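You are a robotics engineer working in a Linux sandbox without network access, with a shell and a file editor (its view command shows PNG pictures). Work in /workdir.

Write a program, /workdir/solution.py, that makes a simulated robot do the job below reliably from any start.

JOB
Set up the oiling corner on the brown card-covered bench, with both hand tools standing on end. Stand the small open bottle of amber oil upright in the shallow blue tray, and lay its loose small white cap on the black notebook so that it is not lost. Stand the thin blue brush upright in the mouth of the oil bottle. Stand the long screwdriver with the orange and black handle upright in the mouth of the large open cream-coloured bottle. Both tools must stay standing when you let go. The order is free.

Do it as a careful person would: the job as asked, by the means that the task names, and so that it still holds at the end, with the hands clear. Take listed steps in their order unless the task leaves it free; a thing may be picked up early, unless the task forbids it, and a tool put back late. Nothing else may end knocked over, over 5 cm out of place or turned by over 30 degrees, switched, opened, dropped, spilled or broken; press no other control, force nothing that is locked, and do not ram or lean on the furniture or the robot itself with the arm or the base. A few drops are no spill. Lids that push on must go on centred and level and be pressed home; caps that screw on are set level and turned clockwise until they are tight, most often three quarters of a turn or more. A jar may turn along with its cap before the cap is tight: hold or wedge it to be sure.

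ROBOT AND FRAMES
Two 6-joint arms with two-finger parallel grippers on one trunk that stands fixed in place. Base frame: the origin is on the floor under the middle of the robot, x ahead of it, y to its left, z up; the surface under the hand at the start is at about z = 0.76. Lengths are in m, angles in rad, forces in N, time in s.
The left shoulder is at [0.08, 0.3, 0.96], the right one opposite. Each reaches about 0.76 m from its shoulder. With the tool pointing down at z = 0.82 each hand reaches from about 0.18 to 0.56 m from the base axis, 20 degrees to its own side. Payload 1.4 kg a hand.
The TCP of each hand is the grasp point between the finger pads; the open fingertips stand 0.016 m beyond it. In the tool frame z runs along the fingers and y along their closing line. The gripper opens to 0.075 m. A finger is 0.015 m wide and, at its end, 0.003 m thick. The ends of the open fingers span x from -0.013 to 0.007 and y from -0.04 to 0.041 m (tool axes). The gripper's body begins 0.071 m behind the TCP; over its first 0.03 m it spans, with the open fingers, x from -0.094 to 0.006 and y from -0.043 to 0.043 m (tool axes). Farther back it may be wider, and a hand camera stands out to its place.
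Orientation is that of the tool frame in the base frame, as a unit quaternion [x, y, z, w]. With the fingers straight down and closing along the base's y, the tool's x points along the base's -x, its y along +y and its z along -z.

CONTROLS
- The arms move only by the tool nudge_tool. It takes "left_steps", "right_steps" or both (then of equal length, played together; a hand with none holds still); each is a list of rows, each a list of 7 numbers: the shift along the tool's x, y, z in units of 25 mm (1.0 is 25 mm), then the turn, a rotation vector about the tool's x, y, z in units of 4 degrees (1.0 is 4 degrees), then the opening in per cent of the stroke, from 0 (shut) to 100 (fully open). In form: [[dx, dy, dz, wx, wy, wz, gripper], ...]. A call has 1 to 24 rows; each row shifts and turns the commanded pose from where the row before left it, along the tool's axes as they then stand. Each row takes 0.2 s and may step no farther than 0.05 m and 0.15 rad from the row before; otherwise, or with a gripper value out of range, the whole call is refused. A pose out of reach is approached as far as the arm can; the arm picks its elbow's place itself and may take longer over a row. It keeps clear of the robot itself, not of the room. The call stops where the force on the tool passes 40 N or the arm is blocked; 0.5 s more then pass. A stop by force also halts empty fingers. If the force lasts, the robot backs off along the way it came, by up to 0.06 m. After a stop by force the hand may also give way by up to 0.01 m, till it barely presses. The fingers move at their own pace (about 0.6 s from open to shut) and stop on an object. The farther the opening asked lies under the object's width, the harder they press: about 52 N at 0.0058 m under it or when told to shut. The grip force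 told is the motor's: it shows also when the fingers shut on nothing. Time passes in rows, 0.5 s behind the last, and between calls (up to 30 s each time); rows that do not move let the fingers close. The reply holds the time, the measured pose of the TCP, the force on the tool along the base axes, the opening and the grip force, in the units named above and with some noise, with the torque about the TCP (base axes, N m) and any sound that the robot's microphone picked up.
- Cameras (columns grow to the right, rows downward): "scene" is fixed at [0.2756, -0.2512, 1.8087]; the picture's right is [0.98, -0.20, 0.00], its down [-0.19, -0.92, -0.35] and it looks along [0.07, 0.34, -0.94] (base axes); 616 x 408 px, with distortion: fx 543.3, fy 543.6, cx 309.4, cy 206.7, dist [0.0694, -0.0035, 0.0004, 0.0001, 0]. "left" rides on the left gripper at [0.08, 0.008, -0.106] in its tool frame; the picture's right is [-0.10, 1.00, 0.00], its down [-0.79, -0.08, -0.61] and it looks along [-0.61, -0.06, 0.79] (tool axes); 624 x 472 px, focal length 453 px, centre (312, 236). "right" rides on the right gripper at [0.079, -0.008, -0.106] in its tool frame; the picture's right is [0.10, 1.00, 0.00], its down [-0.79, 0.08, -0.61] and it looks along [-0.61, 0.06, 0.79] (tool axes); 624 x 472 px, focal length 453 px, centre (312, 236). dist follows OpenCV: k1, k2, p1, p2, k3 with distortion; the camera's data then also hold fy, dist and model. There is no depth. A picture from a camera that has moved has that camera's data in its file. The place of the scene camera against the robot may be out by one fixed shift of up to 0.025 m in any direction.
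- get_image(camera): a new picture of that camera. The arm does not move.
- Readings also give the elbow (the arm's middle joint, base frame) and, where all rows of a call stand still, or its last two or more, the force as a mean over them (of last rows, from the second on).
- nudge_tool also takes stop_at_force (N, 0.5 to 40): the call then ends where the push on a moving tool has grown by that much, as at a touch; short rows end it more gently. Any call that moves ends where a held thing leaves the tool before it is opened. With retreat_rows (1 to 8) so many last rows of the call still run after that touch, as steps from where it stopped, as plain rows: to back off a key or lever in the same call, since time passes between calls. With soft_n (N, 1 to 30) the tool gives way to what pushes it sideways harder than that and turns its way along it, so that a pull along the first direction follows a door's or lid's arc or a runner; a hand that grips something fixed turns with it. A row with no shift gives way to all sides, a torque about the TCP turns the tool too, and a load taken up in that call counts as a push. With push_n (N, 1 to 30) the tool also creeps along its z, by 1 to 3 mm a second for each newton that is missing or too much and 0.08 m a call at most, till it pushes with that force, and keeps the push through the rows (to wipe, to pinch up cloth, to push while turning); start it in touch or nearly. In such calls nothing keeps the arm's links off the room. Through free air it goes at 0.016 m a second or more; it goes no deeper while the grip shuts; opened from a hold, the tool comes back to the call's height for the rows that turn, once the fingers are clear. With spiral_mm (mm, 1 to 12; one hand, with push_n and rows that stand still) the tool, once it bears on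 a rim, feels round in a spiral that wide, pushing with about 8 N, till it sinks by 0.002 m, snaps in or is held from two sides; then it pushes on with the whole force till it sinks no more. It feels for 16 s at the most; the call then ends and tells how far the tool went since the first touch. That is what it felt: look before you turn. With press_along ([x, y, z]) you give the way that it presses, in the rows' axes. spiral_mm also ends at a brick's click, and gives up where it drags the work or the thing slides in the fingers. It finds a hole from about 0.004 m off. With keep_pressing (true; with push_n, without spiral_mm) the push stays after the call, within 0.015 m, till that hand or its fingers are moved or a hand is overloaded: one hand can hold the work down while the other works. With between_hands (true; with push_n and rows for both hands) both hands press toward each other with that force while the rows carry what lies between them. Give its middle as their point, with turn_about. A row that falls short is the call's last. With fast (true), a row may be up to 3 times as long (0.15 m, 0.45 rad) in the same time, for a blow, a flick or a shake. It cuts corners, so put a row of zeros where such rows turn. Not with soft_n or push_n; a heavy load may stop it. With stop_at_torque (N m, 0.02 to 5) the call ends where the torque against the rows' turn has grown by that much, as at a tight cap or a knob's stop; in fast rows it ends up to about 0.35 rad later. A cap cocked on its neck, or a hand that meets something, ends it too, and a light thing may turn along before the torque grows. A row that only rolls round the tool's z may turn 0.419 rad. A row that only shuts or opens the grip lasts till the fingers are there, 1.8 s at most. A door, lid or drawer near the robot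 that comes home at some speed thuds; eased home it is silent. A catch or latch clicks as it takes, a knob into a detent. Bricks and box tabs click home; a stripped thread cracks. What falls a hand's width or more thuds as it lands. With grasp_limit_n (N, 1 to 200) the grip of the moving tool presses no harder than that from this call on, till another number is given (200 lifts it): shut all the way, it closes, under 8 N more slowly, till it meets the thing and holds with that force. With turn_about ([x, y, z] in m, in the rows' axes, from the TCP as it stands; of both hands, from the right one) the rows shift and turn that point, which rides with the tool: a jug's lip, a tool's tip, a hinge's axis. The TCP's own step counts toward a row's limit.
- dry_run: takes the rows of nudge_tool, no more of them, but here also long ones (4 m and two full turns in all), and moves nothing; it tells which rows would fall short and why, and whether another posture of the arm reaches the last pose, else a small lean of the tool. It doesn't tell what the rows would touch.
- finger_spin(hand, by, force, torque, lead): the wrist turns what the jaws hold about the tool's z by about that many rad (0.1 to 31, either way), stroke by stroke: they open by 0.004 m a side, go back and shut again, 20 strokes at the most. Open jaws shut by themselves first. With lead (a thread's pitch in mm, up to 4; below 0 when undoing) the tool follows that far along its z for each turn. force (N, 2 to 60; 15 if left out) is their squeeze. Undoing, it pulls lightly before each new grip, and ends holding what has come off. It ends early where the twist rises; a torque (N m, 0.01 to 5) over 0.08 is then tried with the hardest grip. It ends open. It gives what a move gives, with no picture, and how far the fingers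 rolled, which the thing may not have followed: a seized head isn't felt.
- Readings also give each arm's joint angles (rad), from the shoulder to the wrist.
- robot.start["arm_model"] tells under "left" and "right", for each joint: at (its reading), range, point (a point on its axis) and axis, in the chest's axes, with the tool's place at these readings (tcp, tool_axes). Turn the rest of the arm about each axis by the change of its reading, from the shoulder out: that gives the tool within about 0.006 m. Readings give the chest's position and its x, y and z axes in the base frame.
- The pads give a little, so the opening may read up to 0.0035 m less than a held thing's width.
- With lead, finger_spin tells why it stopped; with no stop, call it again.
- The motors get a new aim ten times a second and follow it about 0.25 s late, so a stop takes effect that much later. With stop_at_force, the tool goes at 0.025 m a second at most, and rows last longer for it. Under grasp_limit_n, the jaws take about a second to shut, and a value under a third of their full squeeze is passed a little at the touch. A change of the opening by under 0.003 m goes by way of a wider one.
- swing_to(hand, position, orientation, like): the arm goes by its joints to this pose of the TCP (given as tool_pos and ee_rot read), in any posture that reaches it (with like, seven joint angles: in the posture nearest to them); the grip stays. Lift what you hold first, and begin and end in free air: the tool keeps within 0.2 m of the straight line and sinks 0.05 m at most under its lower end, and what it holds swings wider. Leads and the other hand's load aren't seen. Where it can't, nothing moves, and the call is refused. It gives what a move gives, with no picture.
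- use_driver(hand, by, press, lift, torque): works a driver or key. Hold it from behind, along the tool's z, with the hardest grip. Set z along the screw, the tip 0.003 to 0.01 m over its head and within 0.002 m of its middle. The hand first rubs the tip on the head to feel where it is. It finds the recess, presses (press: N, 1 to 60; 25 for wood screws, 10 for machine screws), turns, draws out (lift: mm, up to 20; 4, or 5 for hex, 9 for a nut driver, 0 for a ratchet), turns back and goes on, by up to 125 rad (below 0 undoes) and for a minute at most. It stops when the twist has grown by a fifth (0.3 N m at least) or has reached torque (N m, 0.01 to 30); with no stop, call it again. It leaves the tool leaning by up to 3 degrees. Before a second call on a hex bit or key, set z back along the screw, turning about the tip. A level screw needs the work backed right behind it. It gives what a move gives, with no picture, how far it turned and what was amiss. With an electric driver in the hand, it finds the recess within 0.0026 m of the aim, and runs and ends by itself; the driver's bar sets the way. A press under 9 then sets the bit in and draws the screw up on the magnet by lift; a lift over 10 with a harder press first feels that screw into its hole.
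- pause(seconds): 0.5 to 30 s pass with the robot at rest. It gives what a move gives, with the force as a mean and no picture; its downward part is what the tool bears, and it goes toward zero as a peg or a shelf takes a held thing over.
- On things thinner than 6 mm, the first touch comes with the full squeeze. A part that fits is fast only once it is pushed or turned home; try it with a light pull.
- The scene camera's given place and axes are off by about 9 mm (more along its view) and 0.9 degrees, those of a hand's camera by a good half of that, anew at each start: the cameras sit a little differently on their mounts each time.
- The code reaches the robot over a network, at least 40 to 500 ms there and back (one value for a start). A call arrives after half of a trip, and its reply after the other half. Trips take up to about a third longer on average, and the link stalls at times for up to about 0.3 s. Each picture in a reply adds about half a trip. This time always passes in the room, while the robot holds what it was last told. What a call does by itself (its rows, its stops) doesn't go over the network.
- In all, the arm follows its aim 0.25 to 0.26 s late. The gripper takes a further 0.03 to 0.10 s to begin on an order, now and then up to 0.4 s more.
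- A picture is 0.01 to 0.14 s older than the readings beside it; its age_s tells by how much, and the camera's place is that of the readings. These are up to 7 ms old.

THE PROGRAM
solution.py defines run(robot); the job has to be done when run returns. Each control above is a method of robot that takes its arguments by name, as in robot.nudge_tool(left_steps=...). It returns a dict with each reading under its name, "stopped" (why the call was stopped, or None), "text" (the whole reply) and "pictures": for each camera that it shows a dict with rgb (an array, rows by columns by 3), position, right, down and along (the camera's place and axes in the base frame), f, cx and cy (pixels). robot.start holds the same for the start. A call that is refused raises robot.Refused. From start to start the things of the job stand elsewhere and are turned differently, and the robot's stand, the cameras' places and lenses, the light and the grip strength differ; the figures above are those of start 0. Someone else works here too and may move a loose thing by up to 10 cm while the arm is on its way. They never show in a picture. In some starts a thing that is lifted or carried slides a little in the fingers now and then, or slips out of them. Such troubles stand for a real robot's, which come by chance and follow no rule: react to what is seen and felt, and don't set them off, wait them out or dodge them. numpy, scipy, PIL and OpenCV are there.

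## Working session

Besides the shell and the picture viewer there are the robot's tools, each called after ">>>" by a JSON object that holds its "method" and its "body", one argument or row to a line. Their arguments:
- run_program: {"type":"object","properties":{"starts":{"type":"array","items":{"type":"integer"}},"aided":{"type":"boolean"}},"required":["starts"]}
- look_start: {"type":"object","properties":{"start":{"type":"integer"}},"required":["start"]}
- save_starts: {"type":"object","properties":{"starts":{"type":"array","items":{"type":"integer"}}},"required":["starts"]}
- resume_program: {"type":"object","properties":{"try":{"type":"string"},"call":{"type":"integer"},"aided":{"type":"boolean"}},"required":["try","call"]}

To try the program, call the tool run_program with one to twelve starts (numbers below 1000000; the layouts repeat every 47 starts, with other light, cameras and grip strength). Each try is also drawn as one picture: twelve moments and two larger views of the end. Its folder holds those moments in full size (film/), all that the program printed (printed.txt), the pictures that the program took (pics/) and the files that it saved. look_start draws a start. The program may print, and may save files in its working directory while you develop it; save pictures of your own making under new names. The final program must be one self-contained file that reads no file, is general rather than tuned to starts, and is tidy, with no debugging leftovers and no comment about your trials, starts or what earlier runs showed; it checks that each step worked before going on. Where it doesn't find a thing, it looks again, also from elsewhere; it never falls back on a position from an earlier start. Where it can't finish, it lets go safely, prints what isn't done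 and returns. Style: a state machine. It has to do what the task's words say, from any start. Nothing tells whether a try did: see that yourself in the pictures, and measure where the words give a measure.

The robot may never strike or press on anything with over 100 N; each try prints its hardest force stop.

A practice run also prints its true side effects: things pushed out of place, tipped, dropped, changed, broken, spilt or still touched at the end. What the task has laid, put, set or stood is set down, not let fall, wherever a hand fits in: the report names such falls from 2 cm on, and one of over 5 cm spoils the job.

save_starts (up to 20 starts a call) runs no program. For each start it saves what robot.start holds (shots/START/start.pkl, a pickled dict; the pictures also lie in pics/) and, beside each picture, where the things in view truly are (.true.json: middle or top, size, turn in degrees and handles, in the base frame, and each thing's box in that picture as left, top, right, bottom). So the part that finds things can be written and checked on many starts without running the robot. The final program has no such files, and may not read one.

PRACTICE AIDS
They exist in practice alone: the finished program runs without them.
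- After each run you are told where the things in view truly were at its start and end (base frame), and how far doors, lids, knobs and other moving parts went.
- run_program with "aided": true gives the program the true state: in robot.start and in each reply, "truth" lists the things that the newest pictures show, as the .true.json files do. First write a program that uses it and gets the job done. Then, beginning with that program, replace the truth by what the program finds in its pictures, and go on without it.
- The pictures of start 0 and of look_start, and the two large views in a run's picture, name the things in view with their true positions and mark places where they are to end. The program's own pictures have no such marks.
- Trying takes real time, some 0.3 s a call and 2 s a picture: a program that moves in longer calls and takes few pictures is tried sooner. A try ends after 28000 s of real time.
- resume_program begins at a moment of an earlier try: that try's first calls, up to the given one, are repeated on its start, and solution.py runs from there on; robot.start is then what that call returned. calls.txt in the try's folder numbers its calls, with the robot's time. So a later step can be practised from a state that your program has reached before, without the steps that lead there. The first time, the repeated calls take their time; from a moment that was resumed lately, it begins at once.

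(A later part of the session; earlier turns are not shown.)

```bash
cd /workdir; cat src/e_planning.py src/f_motion.py
```

```text
# ---------------------------------------------------------------- planning

AZIMUTHS = np.radians(np.arange(0, 360, 7.5))
FINGER_CORNERS = np.array([[0.0072, 0, 0.016], [-0.004, 0, 0.016], [-0.0296, 0, -0.012]])
PINCH = np.array([-0.001, 0, 0.008])
APPROACH = 0.06
EASY = 1.1
BRUSH_DROP = 0.006
NOSE_DOWN = spin(1, np.pi / 2)

# Where the fingertips go on each thing (along its axis, and for a tool how far past it), its width there,
# the opening to come with, the squeeze, and how little that hold is liked.
Hold = collections.namedtuple("Hold", "along past width opening squeeze dislike")
HOLDS = {
    "cap": [Hold(0.003, 0, 0.028, 0.056, 20, 0)],
    "oil": [Hold(0.036, 0, 0.052, STROKE, 30, 0), Hold(0.085, 0, 0.022, 0.05, 30, 0.3)],
    "glue": [Hold(0.149, 0, 0.027, 0.06, 50, 0)],
    "brush": [Hold(along, 0.0045, 0.009, 0.034, 200, 0) for along in (BRUSH_END + 0.011, 0.005, 0.03)],
    "screwdriver": [Hold(-0.05, 0.0125, 0.032, 0.058, 200, 0)],
}

# Moving a thing to a goal: the hand takes it with grip number choice of that hold, coming from the side of away.
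Move = collections.namedtuple("Move", "merit hand name hold choice away goal end")


def other(hand):
    return "left" if hand == "right" else "right"


def grips(name, pose, hold):
    """TCP poses that hold a thing, and how little each is liked."""
    if name in TOOLS:
        axis, standing = pose.r[:, 0], pose.r[2, 0] < -0.7
        across = unit(np.cross(np.cross(axis, [1, 0, 0] if standing else -UP), axis))
        rolls = AZIMUTHS[::2] if standing else [0.0] if name == "brush" else [0.0, -0.15, 0.15, -0.3, 0.3]
        roll, slant, sign = (a.ravel()[:, None] for a in np.meshgrid(rolls, np.radians(np.arange(45, 131, 5)), [1, -1]))
        inward = across * np.cos(roll) + np.cross(axis, across) * np.sin(roll)
        z, x = axis * np.cos(slant) + inward * np.sin(slant), sign * (axis * np.sin(slant) - inward * np.cos(slant))
        r, point = np.stack([x, np.cross(z, x), z], -1), pose.p + axis * hold.along
        askew = np.abs(roll[:, 0]) * (not standing)
        dislike, past = 1.5 * askew + 0.25 * np.abs(slant[:, 0] - 1.4), hold.past - 0.35 * hold.opening * askew
    else:
        # The cream bottle's neck is oval and has to be taken across its narrow side.
        azimuths = np.arctan2(pose.r[1, 0], pose.r[0, 0]) + np.array([0, np.pi]) if name == "glue" else AZIMUTHS
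        azimuth, tilt = (a.ravel() for a in np.meshgrid(azimuths, np.radians(np.arange(-60, 91, 10))))
        r, point, inward = spin(2, azimuth) @ spin(1, np.pi - tilt), pose.p + UP * hold.along, -UP[None]
        dislike, past = 0.15 * np.abs(tilt - 0.3), hold.past
    deepest = (Pose(np.zeros(3), r).to_world(FINGER_CORNERS - PINCH) * inward[:, None]).sum(-1).max(-1)
    return Pose(point - r @ PINCH + inward * (past - deepest)[:, None], r), dislike + hold.dislike


def turned_all_round(points, r):
    return Pose(np.repeat(points, len(AZIMUTHS), 0), np.tile(spin(2, AZIMUTHS) @ r, (len(points), 1, 1)))


class Goal:
    """Where a thing may be let go: poses relative to its support, and from how high it is lowered there."""

    def __init__(self, support, poses, drop, dislike=0.0, on_end=False):
        self.support, self.poses, self.drop, self.dislike, self.on_end = support, poses, drop, dislike, on_end

    def placed(self, world):
        return self.poses if self.support is None else world[self.support] @ self.poses


def goal_in(support, spots, height, r, drop):
    poses = turned_all_round(np.c_[spots, np.full(len(spots), height)], r)
    return Goal(support, poses, drop, 8 * norm(poses.p[:, :2]), r is NOSE_DOWN)


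GOALS = {
    "cap": goal_in("notebook", [(0, 0), (0.03, 0), (-0.03, 0), (0, 0.05), (0, -0.05)], NOTEBOOK_TOP, np.eye(3), 0.035),
    "oil": goal_in("tray", [(0, 0), (0.015, 0), (-0.015, 0)], TRAY_FLOOR, np.eye(3), 0.035),
    "brush": goal_in("oil", [(0, 0)], 0.004 + BRUSH_DROP + BRUSH_TIP, NOSE_DOWN, OIL_MOUTH + 0.008),
    "screwdriver": goal_in("glue", [(0, 0)], GLUE_MOUTH - 0.002, NOSE_DOWN, DRIVER_TIP + 0.02),
}


class Planner:
    """Finds grips, places, viewpoints and routes for one hand, in the world as it is known now."""

    def __init__(self, world, hand, reserved=NO_BALLS):
        self.world, self.hand, self.reserved = world, hand, reserved
        self.random = np.random.default_rng(len(world.cards) + int(1e4 * norm(world.q[hand])))

    def obstacles(self, without=()):
        return self.world.obstacles(without, [other(self.hand)], self.reserved)

    def gap(self, q, balls, obstacles, close=False):
        """The arm's least distance from anything. In close work the fingers need less, and may touch the bench."""
        middles, radii = self.world.arm_balls(self.hand, q, balls)
        heights = middles[..., 2] - BENCH
        heights[..., :TIP_BALLS * close] = 1
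        gaps = np.minimum(obstacles.distance(middles), heights) - radii
        gaps[..., :ALL_FINGER_BALLS * close] *= 2.5
        return gaps.min(-1)

    def ease(self, tcps, ways, opening, obstacles):
        """How freely the hand moves from each TCP pose along its way: up to 1, below 0 if it can't."""
        ease, ways = np.ones(len(tcps.p)), np.broadcast_to(ways, tcps.p.shape)
        for share in np.linspace(0, 1, 2 + int(norm(ways).max(initial=0) / 0.035)):
            k = np.flatnonzero(ease > 0)
            q = self.world.joints_for(self.hand, tcps[k].shifted(share * ways[k]))
            ease[k] = np.minimum(ease[k], (joint_room(q) - 0.03) / 0.15)
            k, q = k[ease[k] > 0], q[ease[k] > 0]
            ease[k] = np.minimum(ease[k], (self.gap(q, hand_balls(opening), obstacles, True) - 0.003) / 0.015)
        return ease

    def way_out(self, tcps, opening, obstacles, upward):
        """The easier of the ways between each TCP pose and free air: its ease, and the way."""
        ways = APPROACH * np.array([unit(UP * share - tcps.r[..., 2] * (1 - share)) for share in upward])
        eases = np.array([self.ease(tcps, way, opening, obstacles) - 0.02 * k for k, way in enumerate(ways)])
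        return eases.max(0), ways[eases.argmax(0), np.arange(len(tcps.p))]

    def ease_of_placing(self, name, hold, tcps, goal):
        obstacles = self.obstacles([name])
        ease = self.ease(tcps, UP * goal.drop, hold.width, obstacles)
        k = np.flatnonzero(ease > 0)
        ease[k] = np.minimum(ease[k], self.way_back(name, hold, tcps[k], goal)[0])
        return ease

    def way_back(self, name, hold, tcps, goal):
        upward = (0, 0.3) if name == "screwdriver" and goal.on_end else (0, 0.5, 1)
        return self.way_out(tcps, hold.opening, self.obstacles([name]), upward)

    def moves(self, name, goal):
        """The ways to take a thing such that it can be let go at the goal."""
        pose, found = self.world[name], []
        for hold in HOLDS[name][:1] if goal.on_end else HOLDS[name]:
            tcps, dislike = grips(name, pose, hold)
            ease, aways = self.way_out(tcps, hold.opening, self.obstacles(), (0, 0.5, 1))
            ease = np.minimum(ease, self.ease(tcps, self.lift(name), hold.width, self.obstacles([name])))
            for k in np.argsort(dislike - ease)[:60]:
                if ease[k] > 0:
                    merits = self.merits(name, hold, tcps[k].inverse() @ pose, goal, tcps[k], ease[k]) - dislike[k]
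                    if merits.max() > -np.inf:
                        found.append(Move(merits.max(), self.hand, name, hold, k, aways[k], goal, merits.argmax()))
        return found

    def grip_pose(self, move):
        return grips(move.name, self.world[move.name], move.hold)[0][move.choice]

    def route_to_take(self, move):
        q = self.world.joints_for(self.hand, self.grip_pose(move).shifted(move.away))
        return self.free_route(q, hand_balls(move.hold.opening))

    def has_routes(self, move):
        pose = self.world[move.name]
        grip, lifted = self.grip_pose(move).inverse() @ pose, pose.shifted(self.lift(move.name))
        return self.route_to_take(move) is not None and self.carrying_route(move, grip, lifted) is not None

    def merits(self, name, hold, grip, goal, origin, limit=1.0):
        """How good each pose of the goal is for a hand with this grip that comes from the origin."""
        tcps = goal.placed(self.world) @ grip.inverse()
        ease = self.ease_of_placing(name, hold, tcps, goal)
        travel = norm(self.world.joints_for(self.hand, tcps) - self.world.joints_for(self.hand, origin))
        merits = 1.5 * np.minimum(ease, limit) + 0.25 * (ease + limit) - 0.06 * travel - goal.dislike
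        return np.where(ease > 0, merits, -np.inf)

    def lift(self, name):
        """How a thing is raised before it is carried off: straight up, or along its axis out of a bottle."""
        if name in TOOLS and self.world.free(name):
            return -GOALS[name].drop * self.world[name].r[:, 0]
        return UP * (0.04 if name in TOOLS else 0.025)

    def route(self, start, end, balls, obstacles, joints=lambda way: way, scale=0.35, low=0.0):
        """Joint angles along a clear way between two points of some space, bent through two more; or None."""
        def joints_along(vias, count):
            corners = np.concatenate([np.broadcast_to(start, vias[..., :1, :].shape), vias,
                                      np.broadcast_to(end, vias[..., :1, :].shape)], -2)
            at = np.linspace(0, 3, 3 * count + 1)
            return joints(np.array([np.interp(at, range(4), row) for row in np.eye(4)]).T @ corners)

        def least(q):
            """The gap that is needed, which is less only close to an end that is tight itself."""
            return np.minimum((end_gaps - 0.003 + 0.05 * norm(q[..., None, :] - ends)).min(-1), 0.014)

        def cost(vias):
            q = joints_along(vias, 9)
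            steps, gaps = norm(np.diff(q, axis=-2)), self.gap(q, balls, obstacles)
            faults = 40 * ramp(gaps, 0.03, -0.17) + 400 * np.maximum(least(q) - gaps, 0) + 30 * np.maximum(0.1 - joint_room(q), 0)
            faults += low * (forward(self.hand, q)[0].p[..., 2] - BENCH)
            return (steps * (1 + faults[..., 1:] + faults[..., :-1]) + 3 * steps ** 2).sum(-1)

        ends = joints(np.array([start, end]))
        end_gaps = self.gap(ends, balls, obstacles)
        straight = start + (end - start) * np.array([[1 / 3], [2 / 3]])
        for boldness in (0.0, 1.0, 2.0, 1.0):
            best, spread = straight[None], np.full(straight.shape, boldness) * scale
            for _ in range(9 if boldness else 0):
                tried = np.vstack([best, best.mean(0) + spread * self.random.standard_normal((90,) + straight.shape)])
                best = tried[np.argsort(cost(tried))[:10]]
                spread = 0.8 * best.std(0) + 0.25 * spread
            q = joints_along(best[0], 30)
            gaps = self.gap(q, balls, obstacles)
            roomy = boldness or gaps.min() > min(gaps[0], gaps[-1], 0.03) - 0.001 and np.median(gaps) > 0.025
            if (roomy and (gaps - least(q)).min() > -0.002 and joint_room(q).min() > min(joint_room(ends).min(), 0.04) - 0.01
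                    and norm(np.diff(q, axis=0)).max() < 0.2):
                return q
        return None

    def free_route(self, end, balls):
        return self.route(self.world.q[self.hand], end, balls, self.obstacles())

    def carrying_route(self, move, grip, start):
        """A low route for a held thing from a pose to above the move's end; a bottle stays upright."""
        balls = np.vstack([hand_balls(move.hold.width), self.world.load_balls(move.name, grip)])
        obstacles, end = self.obstacles([move.name]), move.goal.placed(self.world)[move.end].shifted(UP * move.goal.drop)
        if move.name not in ("oil", "glue"):
            ends = (self.world.joints_for(self.hand, pose @ grip.inverse()) for pose in (start, end))
            return self.route(*ends, balls, obstacles, low=2.0)

        def joints(way):
            return self.world.joints_for(self.hand, Pose(way[..., :3], spin(2, way[..., 3]) @ start.r) @ grip.inverse())

        return self.route(np.r_[start.p, 0], np.r_[end.p, start.step_to(end)[5]], balls, obstacles, joints,
                          np.array([0.05, 0.05, 0.04, 0.3]), low=6.0)

    def viewpoints(self, points, elevations, earlier=(), without=()):
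        """Joint angles from which the hand's camera sees the points, best first, unlike the earlier (q, way) views."""
        count, middle, uniform = 20000, points.mean(0), self.random.uniform
        azimuth, elevation, distance = uniform(0, 2 * np.pi, count), uniform(*elevations, count), uniform(0.14, 0.4, count)
        r = spin(2, azimuth) @ spin(1, np.pi / 2 + elevation)
        aside = spin(2, uniform(0, 2 * np.pi, count)) @ spin(1, uniform(-0.1, 0.1, count)) @ spin(0, uniform(-0.28, 0, count))
        cameras = Pose(middle - r[..., 2] * distance[:, None], r @ aside)
        q = self.world.joints_for(self.hand, cameras @ self.world[self.hand + " mount"].inverse())
        local = cameras.to_local(points)
        u, v = np.abs(local[..., 0] / local[..., 2]), local[..., 1] / local[..., 2]
        in_sight = (v > -0.45) & ((u < 0.58) & (v < -0.18) | (u < 0.17) & (v < 0.33))
        k = np.flatnonzero((joint_room(q) > 0.08) & in_sight.all(-1))[:1200]
        gaps = self.gap(q[k], hand_balls(STROKE), self.obstacles())
        k, gaps = k[gaps > 0.03], gaps[gaps > 0.03]
        hidden = self.world.obstacles(without, [other(self.hand)], walls=()).hide(cameras.p[k], points).mean(-1)
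        merit = 5 * np.minimum(gaps, 0.06) - 4 * hidden - 3 * distance[k] - 0.1 * norm(q[k] - self.world.q[self.hand])
        if earlier:
            merit += np.min([1.5 * np.minimum(norm(r[k, :, 2] - way), 0.9) + 0.3 * np.minimum(norm(q[k] - old), 2)
                             for old, way in earlier], 0)
        return [(merit[i], self.hand, q[k[i]], r[k[i], :, 2]) for i in np.argsort(-merit)[:4]]


def best_move(world, name, goal, least=-np.inf):
    """The best move of a thing by either hand for which there are routes, or None."""
    moves = sorted((move for hand in SIDE for move in Planner(world, hand).moves(name, goal)), key=lambda m: -m.merit)
    tried = [move for move in moves[:3] + moves[3:24:4] if move.merit > least]
    return next((move for move in tried if Planner(world, move.hand).has_routes(move)), None)


def free_spots(world, name, points, attitudes, room):
    """Those poses on the bench, of these points and attitudes, at which a thing has so much room around it."""
    poses = Pose(np.repeat(points, len(attitudes), 0), np.tile(attitudes, (len(points), 1, 1)))
    poses.p[:, 2] = BENCH + KINDS[name].rest
    balls = KINDS[name].balls
    gaps = (world.obstacles([name]).distance(poses.to_world(balls[:, :3])) - balls[:, 3]).min(-1)
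    return poses[gaps > room]


def spare_places(world, name, bench):
    """Poses in which a thing can be put aside within the convex outline that is known to be bench, nearest first."""
    x, y = np.meshgrid(np.arange(0.2, 0.75, 0.03), np.arange(-0.4, 0.4, 0.03))
    poses = free_spots(world, name, np.c_[x.ravel(), y.ravel(), 0 * x.ravel()], spin(2, AZIMUTHS[::3]), 0.015)
    ends = poses.to_world(KINDS[name].balls[[0, -1], :3])[..., :2]
    poses = poses[np.array([min(cv2.pointPolygonTest(bench, tuple(end), True) for end in pair) > 0 for pair in ends], bool)]
    return poses[np.argsort(norm(poses.p - world[name].p))[:600]]


def preparing_move(world, name, least, bench, glue_home):
    """A move after which a thing's own move has more than that merit: the tool is laid another way, or the cream
    bottle, unless a tool stands in it, is shifted by so little that it is still in its place."""
    options, best = [], None
    if name in TOOLS and not world.free(name):
        poses = spare_places(world, name, bench)
        options += [(name, poses[k]) for k in np.random.default_rng(0).permutation(min(len(poses.p), 150))[:24]]
    if name != "cap" and glue_home is not None and not world.free("screwdriver"):
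        shifts = 0.038 * spin(2, AZIMUTHS[::4])[..., 0]
        poses = free_spots(world, "glue", glue_home.p + shifts, glue_home.r[None], 0.006)
        options += [("glue", poses[k]) for k in range(len(poses.p))]
    for helper, pose in options:
        then = best_move(world.imagine(helper, pose), name, GOALS[name], least)
        first = then and best_move(world, helper, Goal(None, pose[None], 0.025), least)
        if first:
            best, least = first, min(first.merit, then.merit)
            if least > EASY + 0.3:
                break
    return best

# ------------------------------------------------------------------ motion

LAG = np.radians([0.15, 0.45, 0.35, 0.25, 0.3, 0.2])


class Trouble(Exception):
    """A step did not work."""


class Arms:
    """Moves the arms along joint paths, allowing for their friction, and checks that they get there."""

    def __init__(self, robot, world):
        self.robot, self.world = robot, world
        self.aim = dict(world.q)
        self.heading = {hand: np.zeros(6) for hand in SIDE}
        self.opening = {hand: STROKE for hand in SIDE}

    def nudge(self, hand, steps, **options):
        rows = np.c_[steps, np.full(len(steps), 100 * self.opening[hand] / STROKE)]
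        try:
            reply = self.robot.nudge_tool(**{hand + "_steps": rows.tolist()}, **options)
        except self.robot.Refused as refusal:
            raise Trouble(f"a move was refused: {refusal}") from None
        self.world.follow(reply)
        if reply["stopped"]:
            self.start_afresh(hand)
            raise Trouble(f"the {hand} arm stopped: {reply['stopped']}")

    def start_afresh(self, hand):
        self.aim[hand], self.heading[hand] = self.world.q[hand], np.zeros(6)

    def grip(self, hand, opening, squeeze=200):
        if opening != self.opening[hand]:
            self.opening[hand] = opening
            self.nudge(hand, np.zeros((1 if opening else 4, 6)), grasp_limit_n=squeeze)

    def travel(self, hand, path, pace=None):
        """Follow a path of joint readings, at so many metres a row."""
        pace = pace or (0.018 if hand in self.world.held else 0.035)
        path = np.vstack([self.world.q[hand], path])
        tcp, joint_steps = forward(hand, path)[0], np.abs(np.diff(path, axis=0))
        turns = Rotation.from_matrix((tcp[:-1].inverse() @ tcp[1:]).r).magnitude()
        rows = np.max([norm(np.diff(tcp.p, axis=0)), 0.3 * turns, 0.3 * joint_steps.max(1)], 0) / pace
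        rows = np.r_[0, np.cumsum(rows + 1e-9)]
        speed = np.r_[0.4, np.ones(int(rows[-1])), 0.4] if rows[-1] > 1 else np.ones(1)
        points = np.array([np.interp(rows[-1] * np.cumsum(speed) / speed.sum(), rows, joint) for joint in path.T]).T
        offset, before = self.aim[hand] - path[0] - LAG * self.heading[hand], path[0]
        far_and_empty = rows[-1] * pace > 0.12 and hand not in self.world.held
        for part in np.array_split(points, -(-len(points) // 24)):
            aims = [self.aim[hand]]
            for point in part:
                offset = offset * (0.6 if far_and_empty else 1)
                self.heading[hand] = np.where(np.abs(point - before) > 0.0007, np.sign(point - before), self.heading[hand])
                aims.append(point + offset + LAG * self.heading[hand])
                before = point
            tcp, self.aim[hand] = forward(hand, np.array(aims))[0], aims[-1]
            steps = tcp[:-1].inverse() @ tcp[1:]
            self.nudge(hand, np.c_[steps.p / 0.025, Rotation.from_matrix(steps.r).as_rotvec() / np.radians(4)])
            miss = forward(hand, self.world.q[hand])[0].step_to(forward(hand, before)[0])
            if far_and_empty and (norm(miss[:3]) > 0.009 or norm(miss[3:]) > 0.025):
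                self.aim[hand], offset = self.world.q[hand] + LAG * self.heading[hand], 0 * offset
            if norm(miss[:3]) > 0.025 or norm(miss[3:]) > 0.12:
                raise Trouble(f"the {hand} arm did not get where it was sent")

    def glide(self, hand, tcp, pace=0.012):
        """Move the TCP straight to a pose."""
        now = self.world.tcp(hand)
        step = now.step_to(tcp)
        path = np.array([self.world.joints_for(hand, now.moved(step * share)) for share in np.linspace(0.1, 1, 10)])
        if joint_room(path).min() < min(joint_room(self.world.q[hand]), 0) - 0.03:
            raise Trouble(f"the {hand} hand can't go there")
        self.travel(hand, path, pace)

    def miss(self, hand, tcp):
        step = self.world.tcp(hand).step_to(tcp)
        return max(norm(step[:3]), 0.1 * norm(step[3:]))

    def strain(self, hand):
        """How far the commanded TCP lies from the measured one."""
        return norm(forward(hand, self.aim[hand])[0].p - forward(hand, self.world.q[hand])[0].p)

    def settle(self, hand, tcp, tolerance, tries=6):
        """Glide to a pose and correct what is left, but without pushing against something in the way."""
        for k in range(tries):
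            if self.miss(hand, tcp) < tolerance or k and self.strain(hand) > 0.022:
                break
            self.glide(hand, tcp)
        return self.miss(hand, tcp)
```

```bash
cd /workdir; cat src/g_job.py; cat tools/tail.py; cat tools/lg.py tools/ed.py tools/t_truth.py tools/t_moves.py tools/t_plan.py tools/t_replay.py
```

```text
# ------------------------------------------------------------------ the job

STEPS = {"cap": "laying the white cap on the notebook", "oil": "standing the oil bottle in the tray",
         "brush": "standing the brush in the oil bottle", "screwdriver": "standing the screwdriver in the cream bottle"}
FROM_ABOVE, FROM_ASIDE = np.radians([40, 80]), np.radians([22, 55])
UPRIGHT = np.radians(23)
MOST_FAILURES, MOST_ROUNDS = 6, 45


def parked(hand):
    return backward(hand, Pose([0.24, 0.52 * SIDE[hand], 1.04], spin(2, 0.9 * SIDE[hand]) @ spin(1, 2.75)))


class Job:
    """The state machine. Each state is a method that returns the next one, and raises Trouble if its step failed."""

    def __init__(self, robot):
        self.robot, self.world = robot, World(robot.start)
        self.arms = Arms(robot, self.world)
        self.done, self.in_sight, self.failures = set(), set(), collections.Counter()
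        self.name = self.move = self.bench = self.glue_home = self.way_out = None
        self.rounds, self.rechecked, self.views = 0, False, []

    def run(self):
        state = self.clear_the_view
        while state:
            try:
                state = state()
            except Trouble as trouble:
                print(f"{state.__name__}: {trouble}")
                self.failures[self.name] += 1
                self.rounds += 1
                state = self.recover if self.rounds < MOST_ROUNDS + 8 else None
        for name, step in STEPS.items():
            if name not in self.done:
                print("Not done:", step)

    # ---- looking and going

    def look(self, camera, missing=()):
        return self.world.observe(camera, self.robot.get_image(camera=camera)["pictures"][camera], missing)

    def look_over(self):
        self.in_sight = self.look("scene", [name for name in KINDS if name not in self.world.kinds])

    def points_of(self, name):
        """Points that should be in a picture of a thing."""
        kind = self.world.kinds[name]
        ends = np.array([kind.points.min(0), kind.points.max(0)]) - kind.middle
        return self.world[name].to_world(kind.middle + ends * ([1, 0, 0] if name in TOOLS else [0.5, 0, 1]))

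    def look_at(self, hands, points, elevations, names, reserved=NO_BALLS, missing=()):
        """Take a picture of some points from a viewpoint unlike those in self.views; returns the things seen."""
        options = [view for hand in hands
                   for view in Planner(self.world, hand, reserved).viewpoints(points, elevations, self.views, names)]
        for _, hand, q, way in sorted(options, key=lambda view: -view[0]):
            route = Planner(self.world, hand).free_route(q, hand_balls(STROKE))
            if route is not None:
                self.arms.grip(hand, STROKE)
                self.arms.travel(hand, route)
                self.views.append((q, way))
                return self.look(hand, missing)
        return set()

    def inspect(self, name):
        """Whether a hand's camera finds a thing about where it is expected; a standing tool is measured twice."""
        self.views, standing, sightings = [], self.world.free(name), 0
        for _ in range(4):
            names = [name, GOALS[name].support] if standing else [name]
            sightings += name in self.look_at(SIDE, self.points_of(name), FROM_ASIDE if standing else FROM_ABOVE, names)
            if sightings > standing:
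                break
        return sightings > 0

    def search_for(self, name):
        """Look for a thing all over the bench, and for a tool also in its bottle."""
        self.world.forget(name)
        self.park()
        if name in self.look("scene", [name]):
            return True
        if name in TOOLS and GOALS[name].support in self.world.kinds:
            self.world.stand(name, GOALS[name].placed(self.world)[0])
            if self.inspect(name):
                return True
            self.world.forget(name)
        for x, y in ((0.35, -0.1), (0.52, -0.2), (0.35, 0.15), (0.5, 0.0), (0.62, -0.25), (0.32, -0.28)):
            self.views = []
            if name in self.look_at(SIDE, np.array([[x, y, BENCH + 0.05]]), FROM_ABOVE, [], missing=[name]):
                return True
        return False

    def park(self, hands=SIDE):
        """Bring empty hands out of the way, one after the other."""
        for hand in list(hands) * 2:
            if norm(self.world.q[hand] - parked(hand)) > 0.1:
                route = Planner(self.world, hand).free_route(parked(hand), self.world.tool_balls(hand))
                if route is not None:
                    self.arms.travel(hand, route)
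        if any(norm(self.world.q[hand] - parked(hand)) > 0.1 for hand in hands):
            raise Trouble("no clear way to the side")

    def lean(self, name):
        return np.arccos(np.clip(-self.world[name].r[2, 0], -1, 1))

    def in_place(self, name):
        world, support = self.world, GOALS[name].support
        if name not in world.kinds or support not in world.kinds:
            return False
        if name not in TOOLS:
            return world.inside(support, world[name].p[None], 0.02)[0]
        point, height = (BRUSH_END + 0.015, OIL_MOUTH) if name == "brush" else (0.0, GLUE_MOUTH)
        off = world[support].to_local(world[name].to_world(np.array([[point, 0, 0]])))[0] - UP * height
        return norm(off[:2]) < 0.013 and abs(off[2]) < 0.012 and self.lean(name) < UPRIGHT

    def check_hold(self):
        move = self.move
        if not -0.0075 < self.world.width[move.hand] - move.hold.width < 0.005:
            raise Trouble(f"the fingers don't hold the {KINDS[move.name].label}")

    def end_pose(self, height):
        """The TCP's pose with the held thing at some height over its end."""
        move = self.move
        return move.goal.placed(self.world)[move.end].shifted(UP * height) @ self.world.held[move.hand][1].inverse()

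    def watch(self):
        """Measure the held thing against its goal with the other hand's camera, from two sides."""
        world, move = self.world, self.move
        end = move.goal.placed(world)[move.end]
        points = np.vstack([self.points_of(move.name).mean(0), self.points_of(move.name)[1], end.p])
        if move.name in TOOLS and move.goal.on_end:
            points[2, 2] = self.points_of(move.goal.support)[1, 2]
            points[1, 2] = max(points[1:, 2])
        sweep = [world.arm_balls(move.hand, world.joints_for(move.hand, tcp), hand_balls(move.hold.opening)) for tcp in (
            self.end_pose(0.0), self.end_pose(0.05), self.end_pose(0.0).shifted(-APPROACH * self.end_pose(0.0).r[:, 2]))]
        reserved, names = np.vstack([np.column_stack(balls) for balls in sweep]), [move.name, move.goal.support]
        self.views = self.views[-1:]
        sightings = [self.look("scene")] + [self.look(other(move.hand)) for _ in self.views]
        needed = 2 if move.goal.on_end else int(move.goal.support == "tray")
        for _ in range(4):
            goal_seen = move.goal.support is None or any(move.goal.support in seen for seen in sightings)
            if goal_seen and sum(move.name in seen for seen in sightings[1:]) >= needed:
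                break
            sightings.append(self.look_at([other(move.hand)], points, FROM_ASIDE, names, reserved))
        self.check_hold()
        for name in names[not move.goal.on_end:]:
            if name and not any(name in seen for seen in sightings):
                raise Trouble(f"the {KINDS[name].label} is not to be seen at the goal")

    # ---- states

    def clear_the_view(self):
        for hand in SIDE:
            self.world.view(hand, self.robot.start["pictures"][hand])
            raised = self.world.q[hand] - [0, 0.38, 0, 0, 0, 0]
            self.arms.travel(hand, np.linspace(self.world.q[hand], raised, 10))
            self.arms.travel(hand, np.linspace(raised, parked(hand), 30))
        return self.survey

    def survey(self):
        """Find the things, then look at them with both hands, which shows the errors of the arms and cameras."""
        for _ in range(2):
            self.look_over()
        for name in JOB_THINGS:
            if name not in self.world.kinds:
                self.search_for(name)
        known = [name for name in JOB_THINGS if name in self.world.kinds]
        for hand in SIDE:
            self.park()
            self.views = []
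            for name in ("tray", "glue", "brush", "oil", "screwdriver"):
                if name in known:
                    self.look_at([hand], self.points_of(name), FROM_ABOVE, [name])
        corners = [self.world[name].to_world(KINDS[name].points)[:, :2] for name in known]
        self.bench = cv2.convexHull(np.vstack(corners + [[[0.4, 0.0]]]).astype(np.float32))
        return self.choose

    def choose(self):
        """Pick the next step. Steps that keep failing wait for the others; at the end all are checked once more."""
        self.move, self.rounds = None, self.rounds + 1
        self.park()
        self.look_over()
        self.done = {name for name in self.done if self.in_place(name)}
        if len(self.done) == len(STEPS) and not self.rechecked:
            self.done, self.rechecked = {"screwdriver"}, True
        left = [name for name in STEPS if name not in self.done and self.failures[name] < MOST_FAILURES]
        if not left or self.rounds > MOST_ROUNDS:
            return None
        self.name = "oil" if "oil" in left and "cap" not in left else min(left, key=lambda name: self.failures[name] // 3)
        return self.find

    def find(self):
        """Make sure of where the thing and its goal are, and see whether it is there already."""
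        for name in (GOALS[self.name].support, self.name):
            seen = name in self.in_sight and not self.world.free(name)
            if not (seen or name in self.world.kinds and self.inspect(name) or self.search_for(name)):
                raise Trouble(f"the {KINDS[name].label} is nowhere to be seen")
        if self.in_place(self.name):
            self.done.add(self.name)
            return self.choose
        return self.plan

    def plan(self):
        world = self.world
        self.park()
        if "glue" in world.kinds and (self.glue_home is None or norm(world["glue"].p - self.glue_home.p) > 0.048):
            self.glue_home = world["glue"]
        self.move = best_move(world, self.name, GOALS[self.name])
        merit = self.move.merit if self.move else -np.inf
        if merit < EASY and self.failures["preparing " + self.name] < 3:
            first = preparing_move(world, self.name, merit + 0.25, self.bench, self.glue_home)
            self.failures["preparing " + self.name] += first is not None
            self.move = first or self.move
        if not self.move:
            raise Trouble(f"there is no room for {STEPS[self.name]}")
        return self.reach

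    def reach(self):
        """Bring the open fingers round the thing, looking on the way whether it is still there."""
        world, arms, move = self.world, self.arms, self.move
        planner = Planner(world, move.hand)
        route, planned = planner.route_to_take(move), planner.grip_pose(move)
        if route is None:
            raise Trouble("no clear way to the " + KINDS[move.name].label)
        arms.grip(move.hand, move.hold.opening)
        arms.travel(move.hand, route)
        if move.name not in self.look("scene") | self.look(move.hand):
            raise Trouble(f"the {KINDS[move.name].label} is not where it was")
        for share in (1.0, 0.4):
            tcp = planner.grip_pose(move)
            if norm(planned.step_to(tcp) * [1, 1, 1, 0.1, 0.1, 0.1]) > 0.015 or planner.ease(
                    tcp[None], move.away, move.hold.opening, planner.obstacles())[0] < -0.15:
                raise Trouble(f"things have moved about the {KINDS[move.name].label}")
            arms.settle(move.hand, tcp.shifted(move.away * share), 0.003)
            self.way_out = move.hand, tcp.shifted(move.away)
            if share < 1:
                self.look(move.hand)
        tcp = planner.grip_pose(move)
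        arms.settle(move.hand, tcp.shifted(move.away * 0.15), 0.0017)
        press = 0.0015 if move.name == "brush" and not world.free("brush") else 0.0
        if arms.settle(move.hand, tcp.shifted(-UP * press), 0.002 + press, 2) > 0.008:
            raise Trouble("something is in the fingers' way")
        return self.grasp

    def grasp(self):
        world, arms, move = self.world, self.arms, self.move
        planner = Planner(world, move.hand)
        planned, lift = planner.grip_pose(move), planner.lift(move.name)
        arms.grip(move.hand, 0, move.hold.squeeze)
        self.check_hold()
        grip = (planned.inverse() @ world[move.name]).shifted(world.tcp(move.hand).to_local(planned.p[None])[0] * [1, 0, 1])
        world.take(move.hand, move.name, grip)
        self.way_out = move.hand, world.tcp(move.hand).shifted(lift)
        arms.settle(*self.way_out, 0.004, 2)
        self.way_out = None
        self.check_hold()
        self.look(move.hand)
        return self.carry

    def carry(self):
        """Bring the held thing over the pose of its goal that suits the grip best."""
        world, move = self.world, self.move
        planner, grip = Planner(world, move.hand), world.held[move.hand][1]
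        merits = planner.merits(move.name, move.hold, grip, move.goal, world.tcp(move.hand))
        for end in np.argsort(-merits)[[0, 1, 3, 6, 10, 15]] if len(merits) > 15 else np.argsort(-merits):
            self.move = move._replace(end=end)
            route = planner.carrying_route(self.move, grip, world[move.name]) if merits[end] > -np.inf else None
            if route is not None:
                self.arms.travel(move.hand, route)
                self.check_hold()
                self.look(move.hand)
                self.views = []
                return self.align
        raise Trouble(f"no clear way for the {KINDS[move.name].label}")

    def align(self):
        """Correct the held thing's pose over its goal until what is seen agrees with it."""
        world, move = self.world, self.move
        planner = Planner(world, move.hand)
        for _ in range(3):
            before = move.goal.placed(world)[move.end]
            self.watch()
            moved = norm(move.goal.placed(world)[move.end].p - before.p) > 0.012
            if moved or planner.ease_of_placing(move.name, move.hold, self.end_pose(0.0)[None], move.goal)[0] < -0.1:
                self.rounds += 1
                if self.rounds > MOST_ROUNDS:
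                    break
                self.park([other(move.hand)])
                return self.carry
            miss = self.arms.miss(move.hand, self.end_pose(move.goal.drop))
            self.arms.settle(move.hand, self.end_pose(move.goal.drop), 0.0015)
            if miss < 0.01 or not move.goal.on_end:
                return self.lower
        raise Trouble(f"the {KINDS[move.name].label} does not come to rest over its goal")

    def lower(self):
        """Lower in short stretches. The screwdriver's collar is centred by sight just above the rim."""
        arms, move = self.arms, self.move
        self.way_out = move.hand, self.world.tcp(move.hand)
        for height in np.linspace(move.goal.drop, 0.009, 2 + int(move.goal.drop / 0.025))[1:]:
            if arms.settle(move.hand, self.end_pose(height), 0.002, 3) > 0.008:
                raise Trouble(f"the {KINDS[move.name].label} has met something")
        if move.name == "screwdriver" and move.goal.on_end:
            self.watch()
            arms.settle(move.hand, self.end_pose(0.005), 0.0008, 8)
        arms.settle(move.hand, self.end_pose(0.0), 0.0015, 1 if move.goal.on_end else 2)
        self.check_hold()
        return self.let_go

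    def let_go(self):
        world, move = self.world, self.move
        tcp, pose = world.tcp(move.hand), move.goal.placed(world)[move.end]
        self.way_out = move.hand, tcp.shifted(Planner(world, move.hand).way_back(move.name, move.hold, tcp[None], move.goal)[1][0])
        self.arms.grip(move.hand, move.hold.opening)
        del world.held[move.hand]
        if move.goal.on_end:
            world.stand(move.name, pose.shifted(-UP * BRUSH_DROP * (move.name == "brush")))
        else:
            world.place(move.name, pose, 0.3)
        self.arms.glide(*self.way_out)
        self.way_out = None
        self.failures["put " + move.name] += 1
        if self.failures["put " + move.name] > 1:
            self.failures[self.name] += 1
        return self.choose

    def recover(self):
        """Back out of where the hand is. A thing that is still held goes on to its goal once more, or is put aside."""
        world, move = self.world, self.move
        way_out, self.way_out = self.way_out, None
        holding = move is not None and move.hand in world.held
        if holding and world.width[move.hand] < move.hold.width / 2:
            del world.held[move.hand]
            world.forget(move.name)
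            holding = False
        if move and not holding:
            self.arms.grip(move.hand, move.hold.opening)
        if way_out:
            self.arms.glide(*way_out)
        if not holding:
            return self.choose if self.bench is not None else self.survey
        self.park([other(move.hand)])
        self.look("scene")
        if move.goal.support is None or self.failures[self.name] % 2 == 0:
            poses = spare_places(world, move.name, self.bench)
            self.move = move._replace(goal=Goal(None, poses, 0.035, 3 * norm(poses.p - world[move.name].p)))
        return self.carry


def run(robot):
    Job(robot).run()


# ---- development only
import pickle,time as _time,traceback
_out=open('dev.txt','w'); _print=print
def print(*a,**k):
    _print(*a,file=_out,flush=True)
    if not(a[0].startswith(' ') or a[0].split()[0].isupper()): _print(*a)
_LOG=[]; _T0=_time.process_time(); _truth={}
def _snap(W):
    d={k:copy.deepcopy(v) for k,v in W.__dict__.items() if k not in('state','held','mounts','kinds','last_view')}
    d['state']={k:((v.p,v.r) if isinstance(v,Pose) else v) for k,v in W.state.items()}; d['mounts']={k:(v.p,v.r) for k,v in W.mounts.items()}
    d['held']={h:(n,g.p,g.r) for h,(n,g) in W.held.items()}; d['kinds']={n:(k is KINDS[n]) for n,k in W.kinds.items()}; return d
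class _Robot:
    def __init__(s,r): s.r=r; s.start=r.start; s.Refused=r.Refused; s.n=0; s.t=0
    def nudge_tool(s,**k):
        s.n+=1; a=s.r.nudge_tool(**k); s.t=a['time']; s.last=a; _LOG.append(('reply',s.n,k,{x:y for x,y in a.items() if x not in('pictures','truth')}))
        if a['stopped'] or 'sound' in a['text'].lower() or 'short' in a['text'].lower(): print('      TEXT',[l for l in a['text'].split('\n') if not l.startswith(('left_','right_','chest','time'))])
        return a
    def get_image(s,**k):
        s.n+=1; a=s.r.get_image(**k); s.truth=a.get('truth'); s.pic=a['pictures'][k['camera']]; return a
def _look(self,camera,missing=()):
    before=_snap(self.world); seen=_look0(self,camera,missing); W=self.world; r=self.robot
    p={k:v for k,v in r.pic.items() if k!='rgb'}; p['jpg']=None
    i=sum(e[0]=='look' for e in _LOG); c=W.last_view.camera
    _LOG.append(('look',r.n,camera,list(missing),p,before,_snap(W),r.truth,seen,(c.p,c.r)))
    print('   L%d c%d %s'%(i,r.n,camera[0]),' '.join('%s%s%.2f/%.1f'%(n[:3],'!' if m else '+' if n in seen else '-',sc,sh) for n,(sc,sh,m) in W.report.items() if sh>.2 and(n in JOB_THINGS or m))); return seen
_look0=Job.look; Job.look=_look
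def _wrap(n):
    f=getattr(Job,n)
    def g(self):
        m=self.move; print('%s %s c%d t%.0f cpu%.0f'%(n.upper(),self.name,self.robot.n,self.robot.t,_time.process_time()-_T0),('%s %s m%.2f w%d tilt%d'%(m.hand,m.name,m.merit,m.hold.width*1e3,np.degrees(np.arccos(-Planner(self.world,m.hand).grip_pose(m).r[2,2])))) if n=='reach' else ('width %.4f'%self.world.width[m.hand] if n in('carry','align','let_go') else ''),('lean %.1f'%np.degrees(self.lean('screwdriver'))) if n=='choose' and self.world.free('screwdriver') else '')
        _LOG.append(('state',self.robot.n,n,self.name,_snap(self.world))); return f(self)
    g.__name__=n; setattr(Job,n,g)
for _n in 'survey choose find plan reach grasp carry align lower let_go recover'.split(): _wrap(_n)
def _settle(self,hand,tcp,tol,tries=6):
    self.tr=[self.miss(hand,tcp)]; m=_settle0(self,hand,tcp,tol,tries); print('      settle %.1f:'%(tol*1e3),' '.join('%.1f'%(x*1e3) for x in self.tr),'strain %.1f'%(self.strain(hand)*1e3),'err',(self.world.tcp(hand).step_to(tcp)[:3]*-1e3).round(1)); return m
def _glide(self,hand,tcp,pace=0.012):
    _glide0(self,hand,tcp,pace); self.tr=getattr(self,'tr',[])+[self.miss(hand,tcp)]
def _travel(self,hand,path,pace=None):
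    q0,a0,h0=self.world.q[hand],self.aim[hand],self.heading[hand]
    try: _travel0(self,hand,path,pace)
    finally: _LOG.append(('move',self.robot.n,hand,q0,a0,h0,path[-1],self.aim[hand],self.heading[hand],self.world.q[hand],self.robot.last[hand+'_ft_force'],self.world.width[hand]))
_settle0,_glide0,_travel0=Arms.settle,Arms.glide,Arms.travel; Arms.settle,Arms.glide,Arms.travel=_settle,_glide,_travel
def run(robot):
    r=_Robot(robot)
    try: Job(r).run(); _print('end t%.0f calls %d cpu %.0f'%(r.t,r.n,_time.process_time()-_T0))
    except Exception: traceback.print_exc(file=__import__('sys').stdout)
    finally: pickle.dump(_LOG,open('log.pkl','wb'))
exec(open('/workdir/tools/dev.py').read())
class Run:
    def __init__(s,d):
        s.d='/workdir/runs/'+d if glob.glob('/workdir/runs/'+d) else sorted(glob.glob('/workdir/runs/'+d+'*'))[-1]; s.log=pickle.load(open(s.d+'/log.pkl','rb')); s.L=[e for e in s.log if e[0]=='look']; s.M=[e for e in s.log if e[0]=='move']; s.S=[e for e in s.log if e[0]=='state']
        s.pics=sorted(f for f in glob.glob(s.d+'/pics/*.png') if not f.split('/')[-1].startswith('000'))
    def pic(s,i): return dict(s.L[i][4],rgb=cv2.imread(s.pics[i])[...,::-1])
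    def world(s,i,after=False): return restore(s.L[i][6 if after else 5])
    def truth(s,i): return {NAMES[t['name']]:t for t in s.L[i][7] or [] if t['name'] in NAMES and 'size' in t and not(t['name']=='lid' and t['centre'][2]>.94)}
    def redo(s,i):
        W=s.world(i); seen=W.observe(s.L[i][2],s.pic(i),s.L[i][3]); return W,seen
    def view(s,i):
        W=s.world(i,True); v=View(s.pic(i),Pose(*s.L[i][9])); v.judge_tones(W.cards.get(s.L[i][2])); return W,v
    def show(s,i,z=1): W,v=s.view(i); return label(overlay(v,{n:W[n] for n in W.kinds},z),'L%d'%i)
    def crop(s,i,n,size=260,span=None,lines=True): W,v=s.view(i); return label(crop(v,{n:W[n] for n in W.kinds},n,size,span,lines=lines),'L%d'%i)
def restore(d):
    W=World.__new__(World); W.__dict__.update(copy.deepcopy(d)); W.__dict__.setdefault("taken_from",[np.array([.52,-.12,BENCH])]); W.state={k:Pose(*v) if isinstance(v,tuple) else v for k,v in d['state'].items()}; W.mounts={k:Pose(*v) for k,v in d['mounts'].items()}
    W.held={h:(n,Pose(p,r)) for h,(n,p,r) in d['held'].items()}; W.kinds={n:KINDS[n] if k else BRUSH_END_ONLY for n,k in d['kinds'].items()}; return W
def rep(W,seen): return ' '.join('%s%s%.2f/%.1f'%(n[:3],'!' if m else '+' if n in seen else '-',sc,sh) for n,(sc,sh,m) in W.report.items() if sh>.2)
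def save(ims,name,cols=5): cv2.imwrite(f'/workdir/viz/{name}.png',grid(ims,cols))
def ed(f,*pairs):
    import glob
    p=glob.glob('/workdir/src/'+f+'_*.py')[0] if len(f)==1 else f; s=open(p).read()
    for a,b in zip(pairs[::2],pairs[1::2]):
        assert s.count(a)==1,(s.count(a),a); s=s.replace(a,b)
    open(p,'w').write(s)
exec(open('/workdir/tools/lg.py').read())
# unplanned displacements, final state
for d in sorted(x.split('/')[-1] for a in sys.argv[1:] for x in glob.glob("/workdir/runs/"+a+("" if "start" in a else "*")) if glob.glob(x+"/log.pkl")):
    R=Run(d); last={}; print(d); was=set(); T={}
    for i in range(len(R.L)):
        for s in R.S:
            if (R.L[i-1][1] if i else 0)<=s[1]<R.L[i][1]: was|={v[0] for v in s[4]['held'].values()}
        now={v[0] for v in R.L[i][5]['held'].values()}; was|=now
        for n,t in R.truth(i).items():
            v=np.r_[t['centre'],t['yaw']]; T[n]=t
            if n in was:
                last[n]=v
                if n not in now: was.discard(n)
            elif n in last and (norm(v[:3]-last[n][:3])>.0015 or n in('glue','tray','notebook') and abs(v[3]-last[n][3])>1.5):
                st=[s for s in R.S if s[1]<R.L[i][1]][-1]
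                print('  L%d c%d %s/%s'%(i,R.L[i][1],st[2],st[3]),n,v,'d',((v-last[n])*[1e3,1e3,1e3,1]).round(0)); last[n]=v
            last.setdefault(n,v)
    c=lambda n:np.array(T[n]['centre'])
    print('  END oil-tray',((c('oil')-c('tray'))*1e3)[:2],'cap-nb',((c('cap')-c('notebook'))*1e3),'brush',((c('brush')-c('oil'))*1e3),T['brush']['tilt'],'scr',((c('screwdriver')-c('glue'))*1e3),T['screwdriver']['tilt'])
exec(open('/workdir/tools/lg.py').read())
R=Run(sys.argv[1]); a,b=map(int,sys.argv[2:4]); np.set_printoptions(precision=1,floatmode='fixed',formatter={'float':lambda x:'%5.1f'%x})
for m in R.M:
    if a<=m[1]<=b and (len(sys.argv)<5 or m[2]==sys.argv[4]):
        print(m[1],m[2][0],'q',np.degrees(m[9]),'moved',np.degrees(m[9]-m[3]),'miss',np.degrees(m[9]-m[6]),'aim-q',np.degrees(m[7]-m[9]),'F',np.array(m[10]))
exec(open('/workdir/tools/dev.py').read())
def world_of(s):
    st,T=shot(s); W=World(st)
    for n in KINDS:
        if n in T: W.place(n,T[n])
    for h in SIDE: W.q[h]=parked(h)
    return W,T
def txt(W,m): return '%s %s %.2f w%d t%d'%(m.name[:3],m.hand[0],m.merit,m.hold.width*1e3,np.degrees(np.arccos(-Planner(W,m.hand).grip_pose(m).r[2,2]))) if m else 'none'
if __name__=='__main__':
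  for s in eval(sys.argv[1]):
    W,T=world_of(s); line='%2d'%s; t0=time.time(); home=W['glue']
    bench=cv2.convexHull(np.vstack([W[n].to_world(KINDS[n].points)[:,:2] for n in JOB_THINGS]+[[[.4,0]]]).astype(np.float32))
    for n in STEPS:
        line+=' |'
        for k in range(3):
            t1=time.time(); m=best_move(W,n,GOALS[n]); merit=m.merit if m else -np.inf; line+=' '+txt(W,m)
            if merit<EASY and k<2:
                f=preparing_move(W,n,merit+.25,bench,home); line+=' [%s %.0fs]'%(txt(W,f),time.time()-t1)
                if f: W.place(f.name,f.goal.placed(W)[f.end]); continue
            break
        end=GOALS[n].placed(W)[m.end if m else 0]
        W.stand(n,end) if n in TOOLS else W.place(n,end)
    print(line,'%.0fs'%(time.time()-t0),flush=True)
# replays the looks of a run up to the first grasp with the current source; prints errors against the truth
exec(open('/workdir/tools/lg.py').read())
for r in sys.argv[1:]:
    R=Run(r); s=int(R.d.split('start')[-1]); st,T=shot(s); W=World(st); t0=time.time(); end=[e[1] for e in R.S if e[2]=='grasp'][0]; pl=[]
    for h in SIDE: W.view(h,st['pictures'][h])
    for i,e in enumerate(R.L):
        if e[1]>end: break
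        W.q,W.width=dict(e[5]['q']),dict(e[5]['width']); seen=W.observe(e[2],R.pic(i),[n for n in KINDS if n not in W.kinds] if e[2]=='scene' else [])
    ends=lambda P:P.to_world(np.array([[-.05,0,0],[.1,0,0]]))
    print(r,' '.join('%s%s'%(n[:3],((W[n].p-T[n].p)*1e3).round().astype(int)) for n in JOB_THINGS if n in W.kinds),'handle,tip',((ends(W['screwdriver'])-ends(T['screwdriver']))*1e3).round().astype(int).tolist(),flush=True)
```

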